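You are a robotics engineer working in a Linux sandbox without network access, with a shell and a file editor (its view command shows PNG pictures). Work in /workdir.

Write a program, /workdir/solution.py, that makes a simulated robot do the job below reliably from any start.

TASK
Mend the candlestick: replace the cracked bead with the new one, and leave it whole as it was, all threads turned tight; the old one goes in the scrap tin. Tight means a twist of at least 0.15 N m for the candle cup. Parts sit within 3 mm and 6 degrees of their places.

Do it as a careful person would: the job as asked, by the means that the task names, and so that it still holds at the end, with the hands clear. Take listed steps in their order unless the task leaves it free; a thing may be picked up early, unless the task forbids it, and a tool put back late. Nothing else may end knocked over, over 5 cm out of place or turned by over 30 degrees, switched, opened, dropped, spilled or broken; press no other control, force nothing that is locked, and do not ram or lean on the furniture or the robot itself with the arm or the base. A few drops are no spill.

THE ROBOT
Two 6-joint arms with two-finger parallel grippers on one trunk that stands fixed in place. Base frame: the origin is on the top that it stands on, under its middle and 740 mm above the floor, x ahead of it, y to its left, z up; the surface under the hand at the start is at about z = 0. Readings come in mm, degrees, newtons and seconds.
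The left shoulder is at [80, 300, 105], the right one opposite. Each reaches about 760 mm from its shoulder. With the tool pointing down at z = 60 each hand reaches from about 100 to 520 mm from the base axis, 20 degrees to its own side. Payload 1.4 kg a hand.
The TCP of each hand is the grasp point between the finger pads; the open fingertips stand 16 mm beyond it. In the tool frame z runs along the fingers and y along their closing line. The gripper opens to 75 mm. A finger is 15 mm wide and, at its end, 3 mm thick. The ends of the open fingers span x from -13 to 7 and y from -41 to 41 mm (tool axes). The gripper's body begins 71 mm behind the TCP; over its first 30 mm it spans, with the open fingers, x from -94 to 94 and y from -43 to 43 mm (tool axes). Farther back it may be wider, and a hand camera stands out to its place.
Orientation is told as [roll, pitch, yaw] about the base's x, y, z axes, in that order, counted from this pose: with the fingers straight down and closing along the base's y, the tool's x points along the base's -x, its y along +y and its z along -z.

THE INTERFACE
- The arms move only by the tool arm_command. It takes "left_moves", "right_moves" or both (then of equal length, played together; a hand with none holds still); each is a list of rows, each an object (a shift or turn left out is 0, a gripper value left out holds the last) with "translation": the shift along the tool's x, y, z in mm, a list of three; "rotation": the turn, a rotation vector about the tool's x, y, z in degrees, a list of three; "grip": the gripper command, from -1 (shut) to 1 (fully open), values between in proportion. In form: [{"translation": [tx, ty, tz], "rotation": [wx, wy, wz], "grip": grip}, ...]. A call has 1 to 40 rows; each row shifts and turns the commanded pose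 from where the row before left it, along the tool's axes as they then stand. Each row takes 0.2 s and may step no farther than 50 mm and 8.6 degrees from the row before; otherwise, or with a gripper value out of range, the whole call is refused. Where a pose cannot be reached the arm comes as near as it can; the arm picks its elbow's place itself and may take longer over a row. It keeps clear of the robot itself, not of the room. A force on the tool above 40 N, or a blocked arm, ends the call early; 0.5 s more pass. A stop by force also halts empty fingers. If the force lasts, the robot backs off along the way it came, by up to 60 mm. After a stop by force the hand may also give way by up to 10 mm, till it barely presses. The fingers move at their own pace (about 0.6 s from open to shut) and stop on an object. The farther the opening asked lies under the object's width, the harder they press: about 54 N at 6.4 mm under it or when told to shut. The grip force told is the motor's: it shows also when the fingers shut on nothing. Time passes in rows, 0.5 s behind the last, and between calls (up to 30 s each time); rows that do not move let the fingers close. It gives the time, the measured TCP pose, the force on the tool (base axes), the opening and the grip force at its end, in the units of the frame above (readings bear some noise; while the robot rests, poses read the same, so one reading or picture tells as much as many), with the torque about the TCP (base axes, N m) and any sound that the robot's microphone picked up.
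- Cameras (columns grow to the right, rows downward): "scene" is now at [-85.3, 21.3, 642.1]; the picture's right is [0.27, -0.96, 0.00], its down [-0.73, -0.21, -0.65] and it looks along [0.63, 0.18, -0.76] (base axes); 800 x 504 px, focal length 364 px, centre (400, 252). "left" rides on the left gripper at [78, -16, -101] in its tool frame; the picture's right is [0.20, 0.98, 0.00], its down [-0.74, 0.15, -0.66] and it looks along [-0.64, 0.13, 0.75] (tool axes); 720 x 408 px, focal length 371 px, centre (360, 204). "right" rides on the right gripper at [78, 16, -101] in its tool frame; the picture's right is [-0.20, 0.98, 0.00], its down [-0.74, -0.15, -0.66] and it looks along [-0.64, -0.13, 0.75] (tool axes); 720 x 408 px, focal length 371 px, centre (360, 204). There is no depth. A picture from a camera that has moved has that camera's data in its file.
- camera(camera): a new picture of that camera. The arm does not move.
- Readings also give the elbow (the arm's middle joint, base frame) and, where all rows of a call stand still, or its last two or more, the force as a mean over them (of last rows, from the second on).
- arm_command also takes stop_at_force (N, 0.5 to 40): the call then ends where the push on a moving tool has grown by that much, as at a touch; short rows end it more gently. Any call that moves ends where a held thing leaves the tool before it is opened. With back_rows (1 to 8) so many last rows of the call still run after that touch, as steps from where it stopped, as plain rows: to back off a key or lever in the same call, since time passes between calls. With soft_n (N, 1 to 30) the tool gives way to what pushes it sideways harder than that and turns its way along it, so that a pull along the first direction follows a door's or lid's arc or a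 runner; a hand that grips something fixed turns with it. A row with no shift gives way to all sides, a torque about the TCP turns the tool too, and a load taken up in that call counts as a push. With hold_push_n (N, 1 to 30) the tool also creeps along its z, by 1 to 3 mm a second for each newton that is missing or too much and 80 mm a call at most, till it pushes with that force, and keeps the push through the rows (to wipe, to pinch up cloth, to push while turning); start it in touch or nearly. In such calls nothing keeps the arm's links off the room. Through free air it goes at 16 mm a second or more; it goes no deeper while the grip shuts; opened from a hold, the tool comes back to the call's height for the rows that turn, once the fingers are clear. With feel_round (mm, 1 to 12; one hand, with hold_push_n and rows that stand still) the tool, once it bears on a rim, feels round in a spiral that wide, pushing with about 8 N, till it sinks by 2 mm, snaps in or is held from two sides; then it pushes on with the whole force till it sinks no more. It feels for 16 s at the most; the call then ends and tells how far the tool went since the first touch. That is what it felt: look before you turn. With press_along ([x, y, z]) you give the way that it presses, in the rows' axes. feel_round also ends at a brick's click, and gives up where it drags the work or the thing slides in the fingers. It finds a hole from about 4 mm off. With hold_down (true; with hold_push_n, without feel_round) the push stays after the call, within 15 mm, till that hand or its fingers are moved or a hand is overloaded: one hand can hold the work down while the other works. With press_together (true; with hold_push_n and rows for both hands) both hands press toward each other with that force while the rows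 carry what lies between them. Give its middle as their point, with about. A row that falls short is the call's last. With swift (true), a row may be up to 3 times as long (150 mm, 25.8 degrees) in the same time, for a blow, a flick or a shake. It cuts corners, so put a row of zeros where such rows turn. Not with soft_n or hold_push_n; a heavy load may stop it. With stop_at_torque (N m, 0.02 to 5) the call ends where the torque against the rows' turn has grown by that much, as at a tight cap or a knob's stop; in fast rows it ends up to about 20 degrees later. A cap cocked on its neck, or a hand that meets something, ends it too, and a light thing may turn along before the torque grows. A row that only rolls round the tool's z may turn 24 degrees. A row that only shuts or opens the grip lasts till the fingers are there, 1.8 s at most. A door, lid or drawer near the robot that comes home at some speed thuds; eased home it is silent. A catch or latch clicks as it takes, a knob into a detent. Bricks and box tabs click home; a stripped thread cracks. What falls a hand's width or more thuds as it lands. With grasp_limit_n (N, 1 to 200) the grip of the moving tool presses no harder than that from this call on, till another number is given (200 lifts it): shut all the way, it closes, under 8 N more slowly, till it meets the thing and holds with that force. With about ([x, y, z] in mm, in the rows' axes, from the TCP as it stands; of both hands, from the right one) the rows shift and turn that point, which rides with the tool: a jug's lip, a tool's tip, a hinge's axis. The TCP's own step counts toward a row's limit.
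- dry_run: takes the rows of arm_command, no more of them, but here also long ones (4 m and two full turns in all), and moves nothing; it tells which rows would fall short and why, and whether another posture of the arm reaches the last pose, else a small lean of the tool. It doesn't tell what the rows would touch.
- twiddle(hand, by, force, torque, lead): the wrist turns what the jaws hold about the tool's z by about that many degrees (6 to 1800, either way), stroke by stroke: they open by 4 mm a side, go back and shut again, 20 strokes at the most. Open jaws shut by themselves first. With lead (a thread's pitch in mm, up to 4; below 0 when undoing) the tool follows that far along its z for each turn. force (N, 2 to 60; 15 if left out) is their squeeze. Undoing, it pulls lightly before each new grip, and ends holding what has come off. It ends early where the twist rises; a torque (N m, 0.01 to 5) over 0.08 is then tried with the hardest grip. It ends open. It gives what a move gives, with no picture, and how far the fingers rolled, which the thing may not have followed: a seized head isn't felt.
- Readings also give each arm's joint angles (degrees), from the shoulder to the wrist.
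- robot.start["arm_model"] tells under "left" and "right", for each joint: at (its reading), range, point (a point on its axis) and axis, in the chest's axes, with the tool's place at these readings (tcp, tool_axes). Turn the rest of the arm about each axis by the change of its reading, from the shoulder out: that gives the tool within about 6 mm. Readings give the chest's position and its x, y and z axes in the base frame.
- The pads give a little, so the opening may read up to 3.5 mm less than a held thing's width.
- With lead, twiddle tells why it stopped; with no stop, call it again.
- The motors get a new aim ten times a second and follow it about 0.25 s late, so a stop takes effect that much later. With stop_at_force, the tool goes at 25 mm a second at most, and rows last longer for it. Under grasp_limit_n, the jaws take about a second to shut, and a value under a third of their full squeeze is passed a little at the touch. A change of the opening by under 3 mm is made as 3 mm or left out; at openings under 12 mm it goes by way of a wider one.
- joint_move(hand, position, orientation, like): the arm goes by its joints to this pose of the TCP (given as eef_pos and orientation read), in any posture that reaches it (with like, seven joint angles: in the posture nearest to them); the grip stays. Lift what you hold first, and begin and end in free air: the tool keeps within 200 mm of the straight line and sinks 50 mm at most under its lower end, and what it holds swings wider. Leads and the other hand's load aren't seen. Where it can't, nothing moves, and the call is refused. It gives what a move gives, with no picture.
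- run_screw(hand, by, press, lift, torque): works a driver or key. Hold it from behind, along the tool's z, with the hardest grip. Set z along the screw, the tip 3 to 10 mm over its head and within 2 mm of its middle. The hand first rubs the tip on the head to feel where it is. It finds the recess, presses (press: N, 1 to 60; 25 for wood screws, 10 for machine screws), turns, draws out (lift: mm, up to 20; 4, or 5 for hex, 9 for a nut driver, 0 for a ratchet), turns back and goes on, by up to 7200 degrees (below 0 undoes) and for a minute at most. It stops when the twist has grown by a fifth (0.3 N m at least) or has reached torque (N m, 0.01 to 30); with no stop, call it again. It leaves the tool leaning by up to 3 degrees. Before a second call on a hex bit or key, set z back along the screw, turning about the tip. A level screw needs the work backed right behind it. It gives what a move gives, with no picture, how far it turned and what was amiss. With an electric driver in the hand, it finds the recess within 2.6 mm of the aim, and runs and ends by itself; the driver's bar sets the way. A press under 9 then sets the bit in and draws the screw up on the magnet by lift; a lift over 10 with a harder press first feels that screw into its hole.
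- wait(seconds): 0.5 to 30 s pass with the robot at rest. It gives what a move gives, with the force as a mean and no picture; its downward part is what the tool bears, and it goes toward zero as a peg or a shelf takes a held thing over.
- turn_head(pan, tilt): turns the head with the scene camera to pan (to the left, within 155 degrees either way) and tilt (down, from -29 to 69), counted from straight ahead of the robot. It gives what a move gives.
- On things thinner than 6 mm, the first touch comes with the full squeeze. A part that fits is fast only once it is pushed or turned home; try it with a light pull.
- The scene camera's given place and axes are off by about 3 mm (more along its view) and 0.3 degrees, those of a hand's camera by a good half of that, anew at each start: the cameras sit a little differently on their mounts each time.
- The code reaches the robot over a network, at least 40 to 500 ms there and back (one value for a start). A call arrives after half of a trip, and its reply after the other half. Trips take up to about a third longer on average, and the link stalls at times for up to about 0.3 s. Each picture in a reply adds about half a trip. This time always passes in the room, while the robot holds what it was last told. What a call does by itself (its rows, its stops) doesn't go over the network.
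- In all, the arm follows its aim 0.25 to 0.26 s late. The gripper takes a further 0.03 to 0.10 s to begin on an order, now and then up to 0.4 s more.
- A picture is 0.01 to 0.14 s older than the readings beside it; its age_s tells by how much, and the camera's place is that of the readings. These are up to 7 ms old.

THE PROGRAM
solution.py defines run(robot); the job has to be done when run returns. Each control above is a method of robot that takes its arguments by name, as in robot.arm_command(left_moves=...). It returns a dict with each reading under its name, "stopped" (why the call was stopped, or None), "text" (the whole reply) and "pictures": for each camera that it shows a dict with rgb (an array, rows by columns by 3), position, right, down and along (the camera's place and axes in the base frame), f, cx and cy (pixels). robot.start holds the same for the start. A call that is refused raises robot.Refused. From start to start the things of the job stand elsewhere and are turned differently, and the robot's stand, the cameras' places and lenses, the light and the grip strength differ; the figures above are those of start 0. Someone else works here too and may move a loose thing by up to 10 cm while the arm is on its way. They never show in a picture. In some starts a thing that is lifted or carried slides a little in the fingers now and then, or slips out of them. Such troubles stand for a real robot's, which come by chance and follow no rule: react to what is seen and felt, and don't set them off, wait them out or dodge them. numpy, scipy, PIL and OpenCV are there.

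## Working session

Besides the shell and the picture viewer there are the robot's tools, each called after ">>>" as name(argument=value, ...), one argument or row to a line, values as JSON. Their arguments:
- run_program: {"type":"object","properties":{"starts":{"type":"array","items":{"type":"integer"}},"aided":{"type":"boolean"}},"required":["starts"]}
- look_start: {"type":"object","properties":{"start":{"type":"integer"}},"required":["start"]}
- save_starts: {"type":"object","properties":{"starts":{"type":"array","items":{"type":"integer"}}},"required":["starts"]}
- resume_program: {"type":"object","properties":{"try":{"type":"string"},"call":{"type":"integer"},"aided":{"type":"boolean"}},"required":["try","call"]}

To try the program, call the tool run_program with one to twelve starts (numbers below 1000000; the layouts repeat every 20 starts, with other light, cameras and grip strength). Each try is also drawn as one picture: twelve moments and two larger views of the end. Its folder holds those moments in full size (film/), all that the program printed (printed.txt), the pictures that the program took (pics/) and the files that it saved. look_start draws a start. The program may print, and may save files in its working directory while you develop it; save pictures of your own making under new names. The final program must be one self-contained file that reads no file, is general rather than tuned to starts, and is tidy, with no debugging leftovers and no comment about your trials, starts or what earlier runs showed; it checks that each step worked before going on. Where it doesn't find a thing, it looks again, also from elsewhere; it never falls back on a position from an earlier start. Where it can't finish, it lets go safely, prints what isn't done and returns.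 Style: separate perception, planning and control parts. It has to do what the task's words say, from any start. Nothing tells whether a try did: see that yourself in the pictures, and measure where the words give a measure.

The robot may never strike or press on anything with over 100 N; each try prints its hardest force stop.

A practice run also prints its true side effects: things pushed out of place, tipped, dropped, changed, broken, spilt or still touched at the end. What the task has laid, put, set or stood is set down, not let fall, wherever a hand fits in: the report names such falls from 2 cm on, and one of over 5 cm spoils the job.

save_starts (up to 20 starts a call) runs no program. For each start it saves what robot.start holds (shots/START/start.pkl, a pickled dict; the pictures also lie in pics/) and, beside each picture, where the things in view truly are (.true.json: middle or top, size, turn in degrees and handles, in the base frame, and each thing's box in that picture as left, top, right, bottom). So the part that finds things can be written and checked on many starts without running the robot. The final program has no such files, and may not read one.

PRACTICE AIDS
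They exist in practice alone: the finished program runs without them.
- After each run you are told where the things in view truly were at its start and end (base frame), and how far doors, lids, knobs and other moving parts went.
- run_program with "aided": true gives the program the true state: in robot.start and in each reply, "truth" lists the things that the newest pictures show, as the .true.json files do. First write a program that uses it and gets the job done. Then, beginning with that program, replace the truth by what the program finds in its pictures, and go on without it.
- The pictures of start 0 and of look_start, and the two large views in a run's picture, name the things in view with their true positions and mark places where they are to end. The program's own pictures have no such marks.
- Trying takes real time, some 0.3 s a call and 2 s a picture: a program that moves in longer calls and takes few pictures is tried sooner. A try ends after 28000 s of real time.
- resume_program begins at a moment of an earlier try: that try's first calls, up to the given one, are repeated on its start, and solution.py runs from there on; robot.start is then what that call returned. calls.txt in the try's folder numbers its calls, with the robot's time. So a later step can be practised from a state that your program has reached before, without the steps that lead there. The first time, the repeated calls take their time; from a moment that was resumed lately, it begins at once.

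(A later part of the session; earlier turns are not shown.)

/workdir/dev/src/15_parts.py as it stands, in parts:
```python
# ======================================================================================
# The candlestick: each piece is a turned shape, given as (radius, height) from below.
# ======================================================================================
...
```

```bash
cd /workdir; cut -c1-190 runs/025_start17/printed.txt | sed 's/candlestick //; s/   fit / /' | head -120; ls runs/025_start17/pics | sed -n '1,12p'; du -sh runs; df -h . | tail -1
```

```text
[0 0s] mend
[0 0s] calibrate
   {'left': array([-0. ,  0.3,  0.1,  0.8,  0.8, -1.2, -8.3, -6.7, -3.3, -0.1, -0.1, -0.3,  0. ,  0.1,  0.1]), 'right': array([ 0.5,  0.8, -0.1,  0.6,  0.8, -1.4, -7.6, -2.7, -2.4,  0.7, -0.
[48 83s] survey
[48 83s] _search_stick
[50 83s] _search_new_bead
 locate_stick #[25, 26] 0.31 at [269.   69.2  -6. ] d [ 3.   1.2 -6. ] tilt 0.0 | foot err [-11.   -1.8  -6. ] t0 y-61.0
[56 115s] unscrew_cup
[56 115s] _hold_foot 
 _check_hold #[28] 0.47 at [267.5  69.2 166. ] d [-1.5  0.3  0.4] tilt 4.7 | candle cup err [-11.   -2.7  -0.3] t1 y87.0
[136 330s] park left
 _check_hold #[29] 0.44 at [343.9 316.   29.8] d [ 0.   0.7 -0.2] tilt 0.0 | candle cup err [-14.   -3.   -2.4] t1 y87.0
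[143 345s] take_from_rod left
 locate_stick #[30, 31] 0.38 at [268.5  69.9  -0.2] d [-0.5  0.8 -0.2] tilt 0.0 | foot err [-11.5  -2.1  -0.2] t0 y-60.0
 _grasp #[32] 0.45 at [270.5  68.9 146.8] d [ 2. -1. -1.] tilt 0.0 | drip pan err [-9.5 -3.1 -1.4] t0 y-60.0
 _check_hold #[33] 0.42 at [268.1  69.8 143.9] d [-1.  -1.3 -4.4] tilt 10.0 | drip pan err [-11.1  -3.1  -4.4] t0 y-62.0
[154 365s] park left
 _check_hold #[34] 0.60 at [319.2 411.4  26.6] d [ 0.   1.5 -0.2] tilt 0.0 | drip pan err [-14.7  -3.6  -0.6] t2 y9.0
[161 380s] take_from_rod left
 locate_stick #[35, 36] 0.41 at [269.   69.8   0.2] d [ 0.5 -0.2  0.2] tilt 0.0 | foot err [-11.   -2.2   0.2] t0 y-60.0
 _grasp #[37] 0.66 at [271.   68.2 127.2] d [ 2.  -1.6 -1. ] tilt 0.0 | jasper bead err [-9.  -3.8 -0.8] t0 y-60.0
 _check_hold #[38] 0.44 at [269.4  70.9 127.5] d [-1.   0.8 -2.5] tilt 6.0 | jasper bead err [-9.9 -1.8 -0.5] t1 y-60.0
[173 404s] park left
 _check_hold #[39] 0.71 at [412.2 368.   27.5] d [-1.3  0.2 -1.9] tilt 8.7 | jasper bead err [-14.4  -2.7  -3.6] t0 y-2.0
[179 417s] take_from_rod left
 locate_stick #[40, 41] 0.43 at [268.5  69.9   0.5] d [-0.5  0.2  0.5] tilt 0.0 | foot err [-11.5  -2.1   0.5] t0 y-60.0
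 _grasp #[42] 0.23 at [267.4  71.8 114.5] d [-1.1  1.9 -2. ] tilt 0.0 | silver collar err [-12.6  -0.2  -1.5] t0 y-60.0
 _check_hold #[43] 0.28 at [269.8  70.5 115.6] d [-1.   0.7 -1.4] tilt 16.0 | silver collar err [-9.1 -2.7 -0.6] t0 y-62.0
[190 439s] park left
 _check_hold #[44] 0.31 at [267.2 493.8  27.6] d [-0.8  0.7 -0.1] tilt 8.7 | silver collar err [-14.1  -3.5   0.6] t2 y30.0
[196 453s] take_from_rod left
 locate_stick #[45, 46] 0.45 at [268.7  70.3   0.5] d [0.2 0.3 0.5] tilt 0.0 | foot err [-11.3  -1.7   0.5] t0 y-60.0
 _grasp #[47] 0.45 at [270.4  68.3  74.7] d [ 1.8 -2.  -1.8] tilt 0.0 | silver baluster err [-9.6 -3.7 -1.3] t0 y-60.0
 _check_hold #[48] 0.36 at [268.   70.5  73.6] d [-0.2  0.  -2.5] tilt 0.7 | silver baluster err [-11.8  -1.7  -2.4] t0 y-61.0
[209 481s] park left
 _check_hold #[49] 0.47 at [373.  178.8  29.3] d [-1.2 -0.2  0.2] tilt 3.3 | silver baluster err [-13.9  -2.7  -1.8] t0 y-34.0
[216 494s] take_from_rod left
 locate_stick #[50, 51] 0.46 at [268.8  69.8   0.5] d [ 0.2 -0.5  0.5] tilt 0.0 | foot err [-11.2  -2.2   0.5] t0 y-60.0
 _grasp #[52] 0.37 at [270.5  67.8  62.5] d [ 1.6 -2.  -2. ] tilt 0.0 | silver collar err [-9.5 -4.2 -1.5] t0 y-60.0
 _check_hold #[53] 0.35 at [269.1  71.1  63.2] d [-0.7  0.8 -1.3] tilt 8.7 | silver collar err [-11.3  -2.6  -0.9] t0 y-61.0
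[228 519s] park left
 _check_hold #[54] 0.23 at [204.9 541.2  25.5] d [-1.  -0.3 -2.8] tilt 8.7 | silver collar err [-13.6  -5.   -1.6] t2 y46.0
[235 537s] take_from_rod right
 locate_stick #[55, 56] 0.43 at [267.4  69.3   1.9] d [-1.4 -0.5  1.9] tilt 0.0 | foot err [-12.6  -2.7   1.9] t0 y-60.0
 _grasp #[57] 0.51 at [268.9  71.3  35.9] d [ 1.5  2.  -2. ] tilt 0.0 | cracked bead err [-11.1  -0.7  -0.1] t0 y-60.0
 _check_hold #[58] 0.65 at [267.8  70.6  34.8] d [-1.7 -0.7 -4.6] tilt 7.3 | cracked bead err [-11.4  -0.9  -1.3] t0 y-60.0
[246 566s] put_in_tin right
[254 584s] take_from_table left new bead
 locate_part #[60, 61] 0.50 at [287.5 226.6   4.9] d [-0.2  2.5 -1.1] tilt 0.0 | new bead err [-15.5  -2.4  -3.1] t0 y-80.0
 _grasp #[62] 0.42 at [289.5 226.5   3.8] d [ 2.  -0.1 -1.1] tilt 0.0 | new bead err [-13.5  -2.5  -4.2] t0 y-80.0
 _check_hold #[63] 0.28 at [292.7 225.5   9.5] d [4.2 0.5 1.9] tilt -16.0 | new bead err [-14.3  -3.2   0.9] t0 y-80.0
[269 608s] thread_on left
 locate_stick #[64, 65] 0.47 at [267.   67.9   1.6] d [-0.5 -1.4  1.6] tilt 0.0 | foot err [-12.   -2.1   1.6] t0 y-60.0
 _check_hold #[66] 0.39 at [267.   69.1 191.1] d [0.8 1.2 0. ] tilt -2.0 | new bead err [-8.2 -1.6  0.1] t2 y-125.0
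[279 626s] _feel_for_hole left 
   passes 1 [ -0.1  -0.6 -15.3]
[284 640s] take_from_table left lower collar
 locate_part #[67, 68] 0.57 at [207.3 548.    1.1] d [0.5 3.8 1.1] tilt 0.0 | silver collar err [-14.7  -5.    1.1] t0 y46.0
 _grasp #[69] 0.64 at [206.9 546.2   1.3] d [-0.4 -1.9  0.2] tilt 0.0 | silver collar err [-15.1  -6.8   1.3] t0 y46.0
 _check_hold #[70] 0.35 at [208.3 546.5  -1.1] d [-0.9 -0.3 -2.6] tilt 8.7 | silver collar err [-14.2  -5.7  -1.2] t0 y45.0
[298 665s] thread_on left
 locate_stick #[71, 72] 0.46 at [268.5  66.7   1.4] d [ 1.6 -1.2  1.4] tilt 0.0 | foot err [-11.5  -2.3   1.4] t0 y-61.0
 _check_hold #[73] 0.31 at [268.5  70.7 190.2] d [-0.6  0.8  1.2] tilt 7.3 | silver collar err [-8.9 -3.   1.2] t2 y-62.0
[306 682s] _feel_for_hole left 
   passes 1 [  0.9  -1.  -10. ]
[311 695s] take_from_table left baluster
 locate_part #[74, 75] 0.61 at [374.3 179.6  -2.2] d [ 1.6 -0.3 -2.2] tilt 0.0 | silver baluster err [-13.7  -2.4  -2.2] t0 y-34.0
 _grasp #[76] 0.57 at [376.2 179.   -3.2] d [ 1.9 -0.6 -1. ] tilt 0.0 | silver baluster err [-11.8  -3.   -3.2] t0 y-34.0
 _check_hold #[77] 0.50 at [375.1 180.6  -2.2] d [-0.3  0.8  0.5] tilt 0.7 | silver baluster err [-12.7  -1.4  -2.2] t0 y-34.0
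[322 716s] thread_on left
 locate_stick #[78, 79] 0.49 at [269.5  66.    0.8] d [ 0.9 -0.6  0.8] tilt 0.0 | foot err [-10.5  -3.    0.8] t0 y-61.0
 _check_hold #[80] 0.50 at [269.4  66.9 191.6] d [-0.2  0.5  0.2] tilt 0.7 | silver baluster err [-8.4 -3.3 -0.4] t1 y-61.0
[332 733s] _feel_for_hole left 
   passes 1 [ 0.8 -1.3 -8.1]
[337 745s] take_from_table left upper collar
 locate_part #[81, 82] 0.60 at [269.7 497.2  -0.5] d [ 1.2  2.8 -0.5] tilt 0.0 | silver collar err [-15.3  -4.8  -0.5] t0 y30.0
 _grasp #[83] 0.61 at [268.6 495.2   0.4] d [-1.1 -2.   0.9] tilt 0.0 | silver collar err [-16.4  -6.8   0.4] t0 y30.0
 _check_hold #[84] 0.45 at [270.9 499.7   1.4] d [1.  0.2 0.7] tilt -8.7 | silver collar err [-13.7  -4.    1.3] t0 y29.0
[349 767s] thread_on left
 locate_stick #[85, 86] 0.48 at [269.9  66.    0. ] d [0.5 0.  0. ] tilt 0.0 | foot err [-10.1  -3.    0. ] t0 y-61.0
 _check_hold #[87] 0.35 at [270.2  67.2 192.1] d [-0.4  0.7 -0.8] tilt 4.7 | silver collar err [-8.5 -3.2  0.1] t1 y-63.0
[357 784s] _feel_for_hole left 
   passes 1 [  1.3  -0.9 -10.1]
[362 794s] take_from_table left red bead
 locate_part #[88, 89] 0.67 at [414.8 370.9  -3.1] d [ 1.4  2.2 -3.1] tilt 0.0 | jasper bead err [-14.2  -3.1  -3.1] t0 y-1.0
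 _grasp #[90] 0.70 at [415.  369.8  -3.8] d [ 0.2 -1.1 -0.6] tilt 0.0 | jasper bead err [-14.   -4.2  -3.8] t0 y-1.0
 _check_hold #[91] 0.45 at [415.9 370.6  -2.7] d [ 1.   0.7 -2.1] tilt -6.0 | jasper bead err [-13.7  -2.5  -2.7] t2 y-1.0
[377 820s] thread_on left
 locate_stick #[92, 93] 0.46 at [269.9  66.    0.2] d [0.  0.  0.2] tilt 0.0 | foot err [-10.1  -3.    0.2] t0 y-61.0
 _check_hold #[94] 0.71 at [269.8  67.2 191.8] d [-1.7  0.5 -1.5] tilt 11.3 | jasper bead err [-8.9 -2.2 -0.4] t3 y15.0
[385 834s] _feel_for_hole left 
   passes 1 [  0.2  -0.4 -11.2]
[390 844s] take_from_table left drip pan
 locate_part #[95, 96] 0.74 at [324.8 414.3  -1.9] d [ 2.5  3.  -1.9] tilt 0.0 | drip pan err [-14.2  -3.7  -2.1] t0 y9.0
 _grasp #[97] 0.71 at [326.8 414.3  -2.6] d [ 2.   0.  -0.8] tilt 0.0 | drip pan err [-12.2  -3.7  -2.9] t0 y9.0
 _check_hold #[98] 0.52 at [324.2 414.7  -5.1] d [-1.   1.2 -2.8] tilt 9.3 | drip pan err [-14.7  -2.1  -5.5] t0 y9.0
[401 866s] thread_on left
 locate_stick #[99, 100] 0.43 at [269.8  66.2   0.5] d [-0.2  0.2  0.5] tilt 0.0 | foot err [-10.2  -2.8   0.5] t0 y-61.0
 _check_hold #[101] 0.48 at [269.7  68.8 189. ] d [-1.   1.  -3.4] tilt 10.0 | drip pan err [-8.5 -3.1 -4.4] t1 y-47.0
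[411 885s] _feel_for_hole left 
   passes 1 [ 0.5 -1.2 -8.5]
[416 894s] take_from_table left candle cup
 locate_part #[102, 103] 0.51 at [346.  316.5  -2.3] d [ 1.4  1.6 -2.3] tilt 0.0 | candle cup err [-14.   -3.5  -2.6] t0 y87.0
 _grasp #[104] 0.51 at [345.4 316.2  -1.8] d [-0.6 -0.2  0.5] tilt 0.0 | candle cup err [-14.6  -3.8  -2.1] t0 y87.0
 _check_hold #[105] 0.50 at [343.5 317.2  -3.4] d [-1.9  0.2  0.3] tilt 6.0 | candle cup err [-14.5  -2.7  -3.7] t0 y87.0
[429 915s] thread_on left
 locate_stick #[106, 107] 0.43 at [269.8  66.   -0.8] d [ 0.  -0.2 -0.8] tilt 0.0 | foot err [-10.2  -3.   -0.8] t0 y-61.0
 _check_hold #[108] 0.42 at [269.8  68.6 192.6] d [-0.4  0.8  1.3] tilt 1.3 | candle cup err [-8.9 -1.9 -0.7] t2 y36.0
[439 933s] _feel_for_hole left 
   passes 13 [ 3.  -2.8 -6. ]
[456 960s] tighten_cup
 locate_stick #[109, 110] 0.33 at [269.9  66.   -0.6] d [ 0.2  0.  -0.6] tilt 0.0 | foot err [-10.1  -3.   -0.6] t0 y-61.0
[460 966s] _hold_foot 
20 0.01; 40 0.04; 60 0.07; 80 0.09; 100 0.09; 120 0.06; 140 0.06; 160 0.05; 180 0.06; 200 0.01; 220 0.0; 240 0.06; 260 0.02; 280 0.02; 300 0.09; 320 0.06; 340 0.05; 360 0.07; 380 0.02; 400 0
END 623 1295.3 112
000_left.json
000_left.png
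000_right.json
000_right.png
000_scene.json
000_scene.png
007_scene.json
007_scene.png
009_left.json
009_left.png
012_left.json
012_left.png
857M	runs
/dev/vda        252G  2.3G   79G   3% /
```

View /workdir/runs/025_start17/film.png

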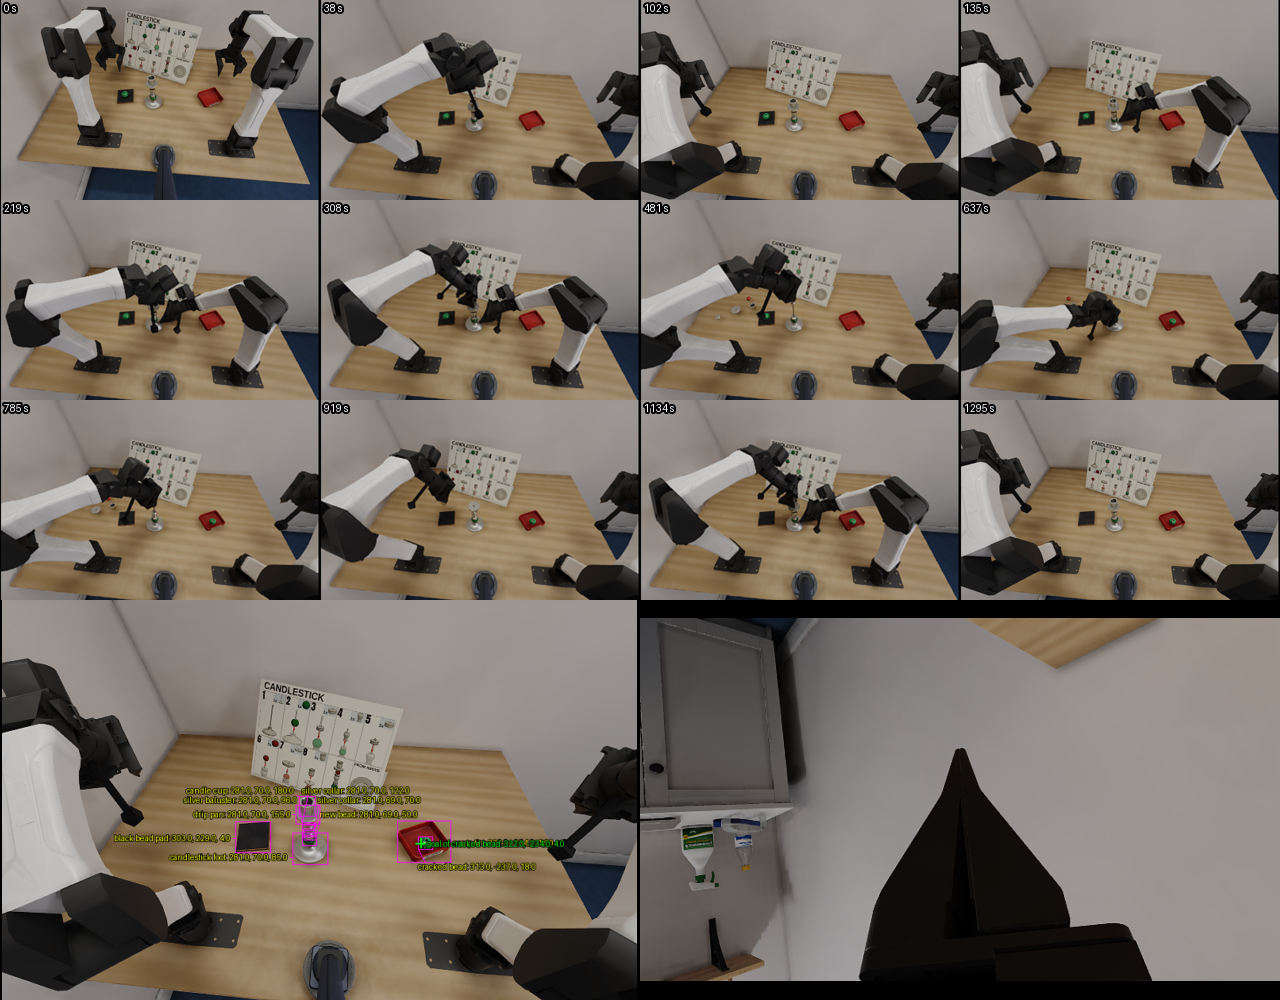

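```bash
cd /workdir/dev; wc -l src/*.py exp/harness.py; cat mk.sh; cat src/10_geometry.py src/15_parts.py
```

```text
  185 src/10_geometry.py
   61 src/15_parts.py
  294 src/20_calibration.py
  101 src/30_outlines.py
   76 src/40_things.py
  216 src/50_planning.py
  130 src/60_arm.py
  142 src/70_scout.py
  248 src/80_job.py
   52 exp/harness.py
 1505 total
#!/bin/bash
cd /workdir/dev; python - "$@" <<'P'
import sys,glob
open('../solution.py','w').write('\n\n'.join(open(f).read() for f in sorted(glob.glob('src/*.py')))+''.join(open(f).read() for f in sys.argv[1:]))
P
import copy
import itertools
from dataclasses import dataclass

import cv2
import numpy as np
from scipy import ndimage, sparse
from scipy.spatial.transform import Rotation

# ======================================================================================
# Geometry: poses are 4 x 4 matrices, lengths are in mm and angles in degrees.
# ======================================================================================

UP = np.array([0.0, 0.0, 1.0])
FINGERS_DOWN = np.diag([-1.0, 1.0, -1.0])


def rot(axis, angle):
    """Rotation matrix about the x (0), y (1) or z (2) axis."""
    c, s = np.cos(np.radians(angle)), np.sin(np.radians(angle))
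    i, j = (axis + 1) % 3, (axis + 2) % 3
    matrix = np.eye(3)
    matrix[i, i], matrix[i, j], matrix[j, i], matrix[j, j] = c, -s, s, c
    return matrix


def from_rotvec(vector):
    return Rotation.from_rotvec(vector, degrees=True).as_matrix()


def to_rotvec(matrix):
    return Rotation.from_matrix(matrix).as_rotvec(degrees=True)


def make_pose(position, axes=None):
    pose = np.eye(4)
    pose[:3, 3] = position
    if axes is not None:
        pose[:3, :3] = axes
    return pose


def inverse(pose):
    return make_pose(-pose[:3, :3].T @ pose[:3, 3], pose[:3, :3].T)


def apply(pose, points):
    return np.asarray(points, float) @ pose[:3, :3].T + pose[:3, 3]


def shifted(pose, shift):
    return make_pose(pose[:3, 3] + shift, pose[:3, :3])


def unit(vector):
    return vector / np.linalg.norm(vector, axis=-1, keepdims=True)


def heading_of(vector):
    return np.degrees(np.arctan2(vector[1], vector[0]))


def ahead(heading):
    """Level unit vector with this heading."""
    return rot(2, heading)[:, 0]


def at_height(point, z):
    return np.array([point[0], point[1], z], float)


def apart(first, second):
    """Level distance between two points."""
    return np.hypot(first[0] - second[0], first[1] - second[1])


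def crossing(points, directions):
    """The point nearest to all the lines that run through these points in these directions."""
    across = np.eye(3) - unit(directions)[:, :, None] * unit(directions)[:, None]
    return np.linalg.solve(across.sum(axis=0), np.einsum("nij,nj->i", across, points))


def leaning(heading, lean):
    """Tool axes with level jaws, the fingers leaning from straight down toward the heading."""
    return rot(2, heading) @ rot(1, -lean) @ FINGERS_DOWN


def blend(first, last, step, turn):
    """Poses on the straight way from first (left out) to last, step mm and turn degrees apart."""
    shift = last[:3, 3] - first[:3, 3]
    vector = to_rotvec(last[:3, :3] @ first[:3, :3].T)
    count = int(np.ceil(max(np.linalg.norm(shift) / step, np.linalg.norm(vector) / turn, 1e-6)))
    return [make_pose(first[:3, 3] + shift * t, from_rotvec(vector * t) @ first[:3, :3])
            for t in np.arange(1, count + 1) / count]


def read_tool_pose(reply, side):
    turn = Rotation.from_euler("xyz", reply[side + "_orientation"], degrees=True).as_matrix()
    return make_pose(reply[side + "_eef_pos"], turn @ FINGERS_DOWN)


def read_camera_pose(picture):
    axes = np.array([picture["right"], picture["down"], picture["along"]]).T
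    return make_pose(picture["position"], Rotation.from_matrix(axes).as_matrix())


class Kinematics:
    """One arm's chain, with the errors that lie between its motor readings and the true hand."""

    SHOULDER_OFFSET, UPPER_ARM, FOREARM, FOREARM_BEND, WRIST = 20.0, 264.06, 252.24, 13.75, 73.9
    TCP_FROM_WRIST = np.array([44.0, 0.0, 166.3])
    LINK_WEIGHTS = np.array([14.4, 9.6, 4.6, 11.3])            # N: upper arm, forearm, wrist, hand
    SAG = np.array([0.0, 0.045, 0.05, 0.15, 0.65, 0.0])        # degrees for each N m on a joint

    def __init__(self, side, start):
        model = start["arm_model"][side]
        self.sign = 1.0 if side == "left" else -1.0
        self.base = at_height(model["point"][0], start["chest position"][2])
        self.limits = np.delete(np.array(model["range"], float), 2, axis=0)
        self.told_mount = inverse(read_tool_pose(start, side)) @ read_camera_pose(start["pictures"][side])
        self.mount = self.told_mount.copy()
        self.zero_errors = np.zeros(6)
        self.base_error = np.zeros(3)

    def chain(self, q):
        """The ideal tool pose at these joint angles, with each joint's axis and a point on it."""
        s = self.sign
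        plane = rot(2, -s * q[0])
        shoulder = self.base + plane[:, 0] * self.SHOULDER_OFFSET
        elbow = shoulder + (plane @ rot(1, q[1]))[:, 2] * self.UPPER_ARM
        hinge = elbow + (plane @ rot(1, q[1] + q[2] - self.FOREARM_BEND))[:, 2] * self.FOREARM
        link = plane @ rot(1, q[1] + q[2] + q[3])
        wrist = hinge + link[:, 2] * self.WRIST
        tool = link @ rot(0, -s * (q[4] - 90)) @ rot(2, -s * q[5])
        axes = np.array([-s * UP, plane[:, 1], plane[:, 1], plane[:, 1], -s * link[:, 0], -s * tool[:, 2]])
        points = np.array([self.base, shoulder, elbow, hinge, wrist, wrist])
        return make_pose(wrist + tool @ self.TCP_FROM_WRIST, tool), axes, points

    def solve(self, pose):
        """The ideal joint angles for a tool pose; the arm is stretched where it is too far."""
        x, y, z = pose[:3, 3] - pose[:3, :3] @ self.TCP_FROM_WRIST - self.base
        bearing = heading_of((x, y))
        tool = rot(2, -bearing) @ pose[:3, :3]
        swing = np.degrees(np.arcsin(np.clip(tool[1, 2], -1, 1)))
        pitch = (np.degrees(np.arctan2(tool[0, 2], tool[2, 2])) + 60) % 360 - 60
        out = np.hypot(x, y) - self.SHOULDER_OFFSET - self.WRIST * np.sin(np.radians(pitch))
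        up = z - self.WRIST * np.cos(np.radians(pitch))
        a, b = self.UPPER_ARM, self.FOREARM
        bend = np.arccos(np.clip((out ** 2 + up ** 2 - a ** 2 - b ** 2) / (2 * a * b), -1, 1))
        shoulder = np.degrees(np.arctan2(out, up) - np.arctan2(b * np.sin(bend), a + b * np.cos(bend)))
        elbow = np.degrees(bend) + self.FOREARM_BEND
        roll = heading_of(((rot(1, pitch) @ rot(0, -swing)).T @ tool)[:, 0])
        s = self.sign
        return np.array([-s * bearing, shoulder, elbow, pitch - shoulder - elbow, 90 + s * swing, -s * roll])

    def weight_torques(self, q):
        pose, axes, points = self.chain(q)
        centres = np.vstack([(points[1:4] + points[2:5]) / 2, points[4] + 60 * pose[:3, 2]])
        torques = np.zeros(6)
        for joint in range(1, 5):
            lever = self.LINK_WEIGHTS[joint - 1:] @ (centres[joint - 1:] - points[joint]) / 1000
            torques[joint] = axes[joint, 1] * lever[0] - axes[joint, 0] * lever[1]
        return torques

    def link_angles(self, motors):
        return motors + self.zero_errors + self.SAG * self.weight_torques(motors)

    def true_pose(self, motors):
        return shifted(self.chain(self.link_angles(motors))[0], self.base_error)

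    def motors_for(self, true_pose):
        q = self.solve(shifted(true_pose, -self.base_error)) - self.zero_errors
        return q - self.SAG * self.weight_torques(q)

    def motors_at(self, picture):
        return self.solve(read_camera_pose(picture) @ inverse(self.told_mount))

    def slack(self, true_pose):
        """Degrees that the tightest joint has left at this pose; below 0 it is out of reach."""
        q = self.solve(shifted(true_pose, -self.base_error))
        stretch = q[2] - self.FOREARM_BEND - 15
        q -= self.zero_errors
        return min((q - self.limits[:, 0]).min(), (self.limits[:, 1] - q).min(), stretch)


# ======================================================================================
# The candlestick: each piece is a turned shape, given as (radius, height) from below.
# ======================================================================================


@dataclass(frozen=True, eq=False)
class Part:
    name: str
    flank: np.ndarray
    grip_height: float
    lean: float = 45.0            # of the fingers; a low part needs more, for the hand to clear the rod
    bore: float = 3.7             # radius of the opening in its top

    @property
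    def height(self):
        return self.flank[-1, 1]

    @property
    def radius(self):
        return self.flank[:, 0].max()

    @property
    def profile(self):
        return np.vstack([self.flank, (self.bore, self.height)])


def bead_flank(radius, height, flat):
    angles = np.linspace(-1, 1, 9) * np.arccos(flat / radius)
    return np.c_[radius * np.cos(angles), height / 2 * (1 + np.sin(angles) / np.sin(angles[-1]))]


FOOT = np.array([(47, 0), (47, 4.5), (44, 7.5), (35, 13), (24, 18), (13.5, 22), (11.5, 25), (11.5, 33),
                 (13, 33.5), (13, 36)])
ROD_RADIUS, ROD_TOP = 3.0, 170.0
COLLAR_FLANK = np.array([(13.8, 0), (13.8, 12)])

OLD_BEAD = Part("cracked bead", bead_flank(18, 28, 11.3), 16, lean=51)
NEW_BEAD = Part("new bead", OLD_BEAD.flank, 16, lean=51)
LOWER_COLLAR = Part("lower collar", COLLAR_FLANK, 12)
BALUSTER = Part("baluster", np.array([(11.5, 0), (11.5, 3), (7.5, 6), (9, 12), (13, 22), (14.7, 29), (14.4, 34),
                                      (12.5, 38), (10, 40)]), 32)
UPPER_COLLAR = Part("upper collar", COLLAR_FLANK, 12)
RED_BEAD = Part("red bead", bead_flank(13.3, 20, 6.5), 13.5)
DRIP_PAN = Part("drip pan", np.array([(11, 0), (12, 3), (27, 7.5), (27, 13.5)]), 13)
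CUP = Part("candle cup", np.array([(10, 0), (10.5, 5), (14.7, 9), (14.7, 32), (16.8, 35), (16.8, 37.5)]), 34,
           bore=11.5)
ABOVE_BEAD = [LOWER_COLLAR, BALUSTER, UPPER_COLLAR, RED_BEAD, DRIP_PAN]
AS_FOUND, MENDED = [OLD_BEAD, *ABOVE_BEAD, CUP], [NEW_BEAD, *ABOVE_BEAD, CUP]
THREAD_TURNS, THREAD_PITCH = 4, 1.0


def stack_height(parts):
    """Height above the table of the top of these parts, threaded on the foot in this order."""
    return FOOT[-1, 1] + sum(part.height for part in parts)


def stack_profile(parts):
    pieces = [FOOT] + [part.flank + (0, stack_height(parts[:n])) for n, part in enumerate(parts)]
    top = stack_height(parts)
    rod = [(ROD_RADIUS, top), (ROD_RADIUS, ROD_TOP), (0, ROD_TOP)]
    return np.vstack(pieces + [[(CUP.bore, top)] if CUP in parts else rod])
```

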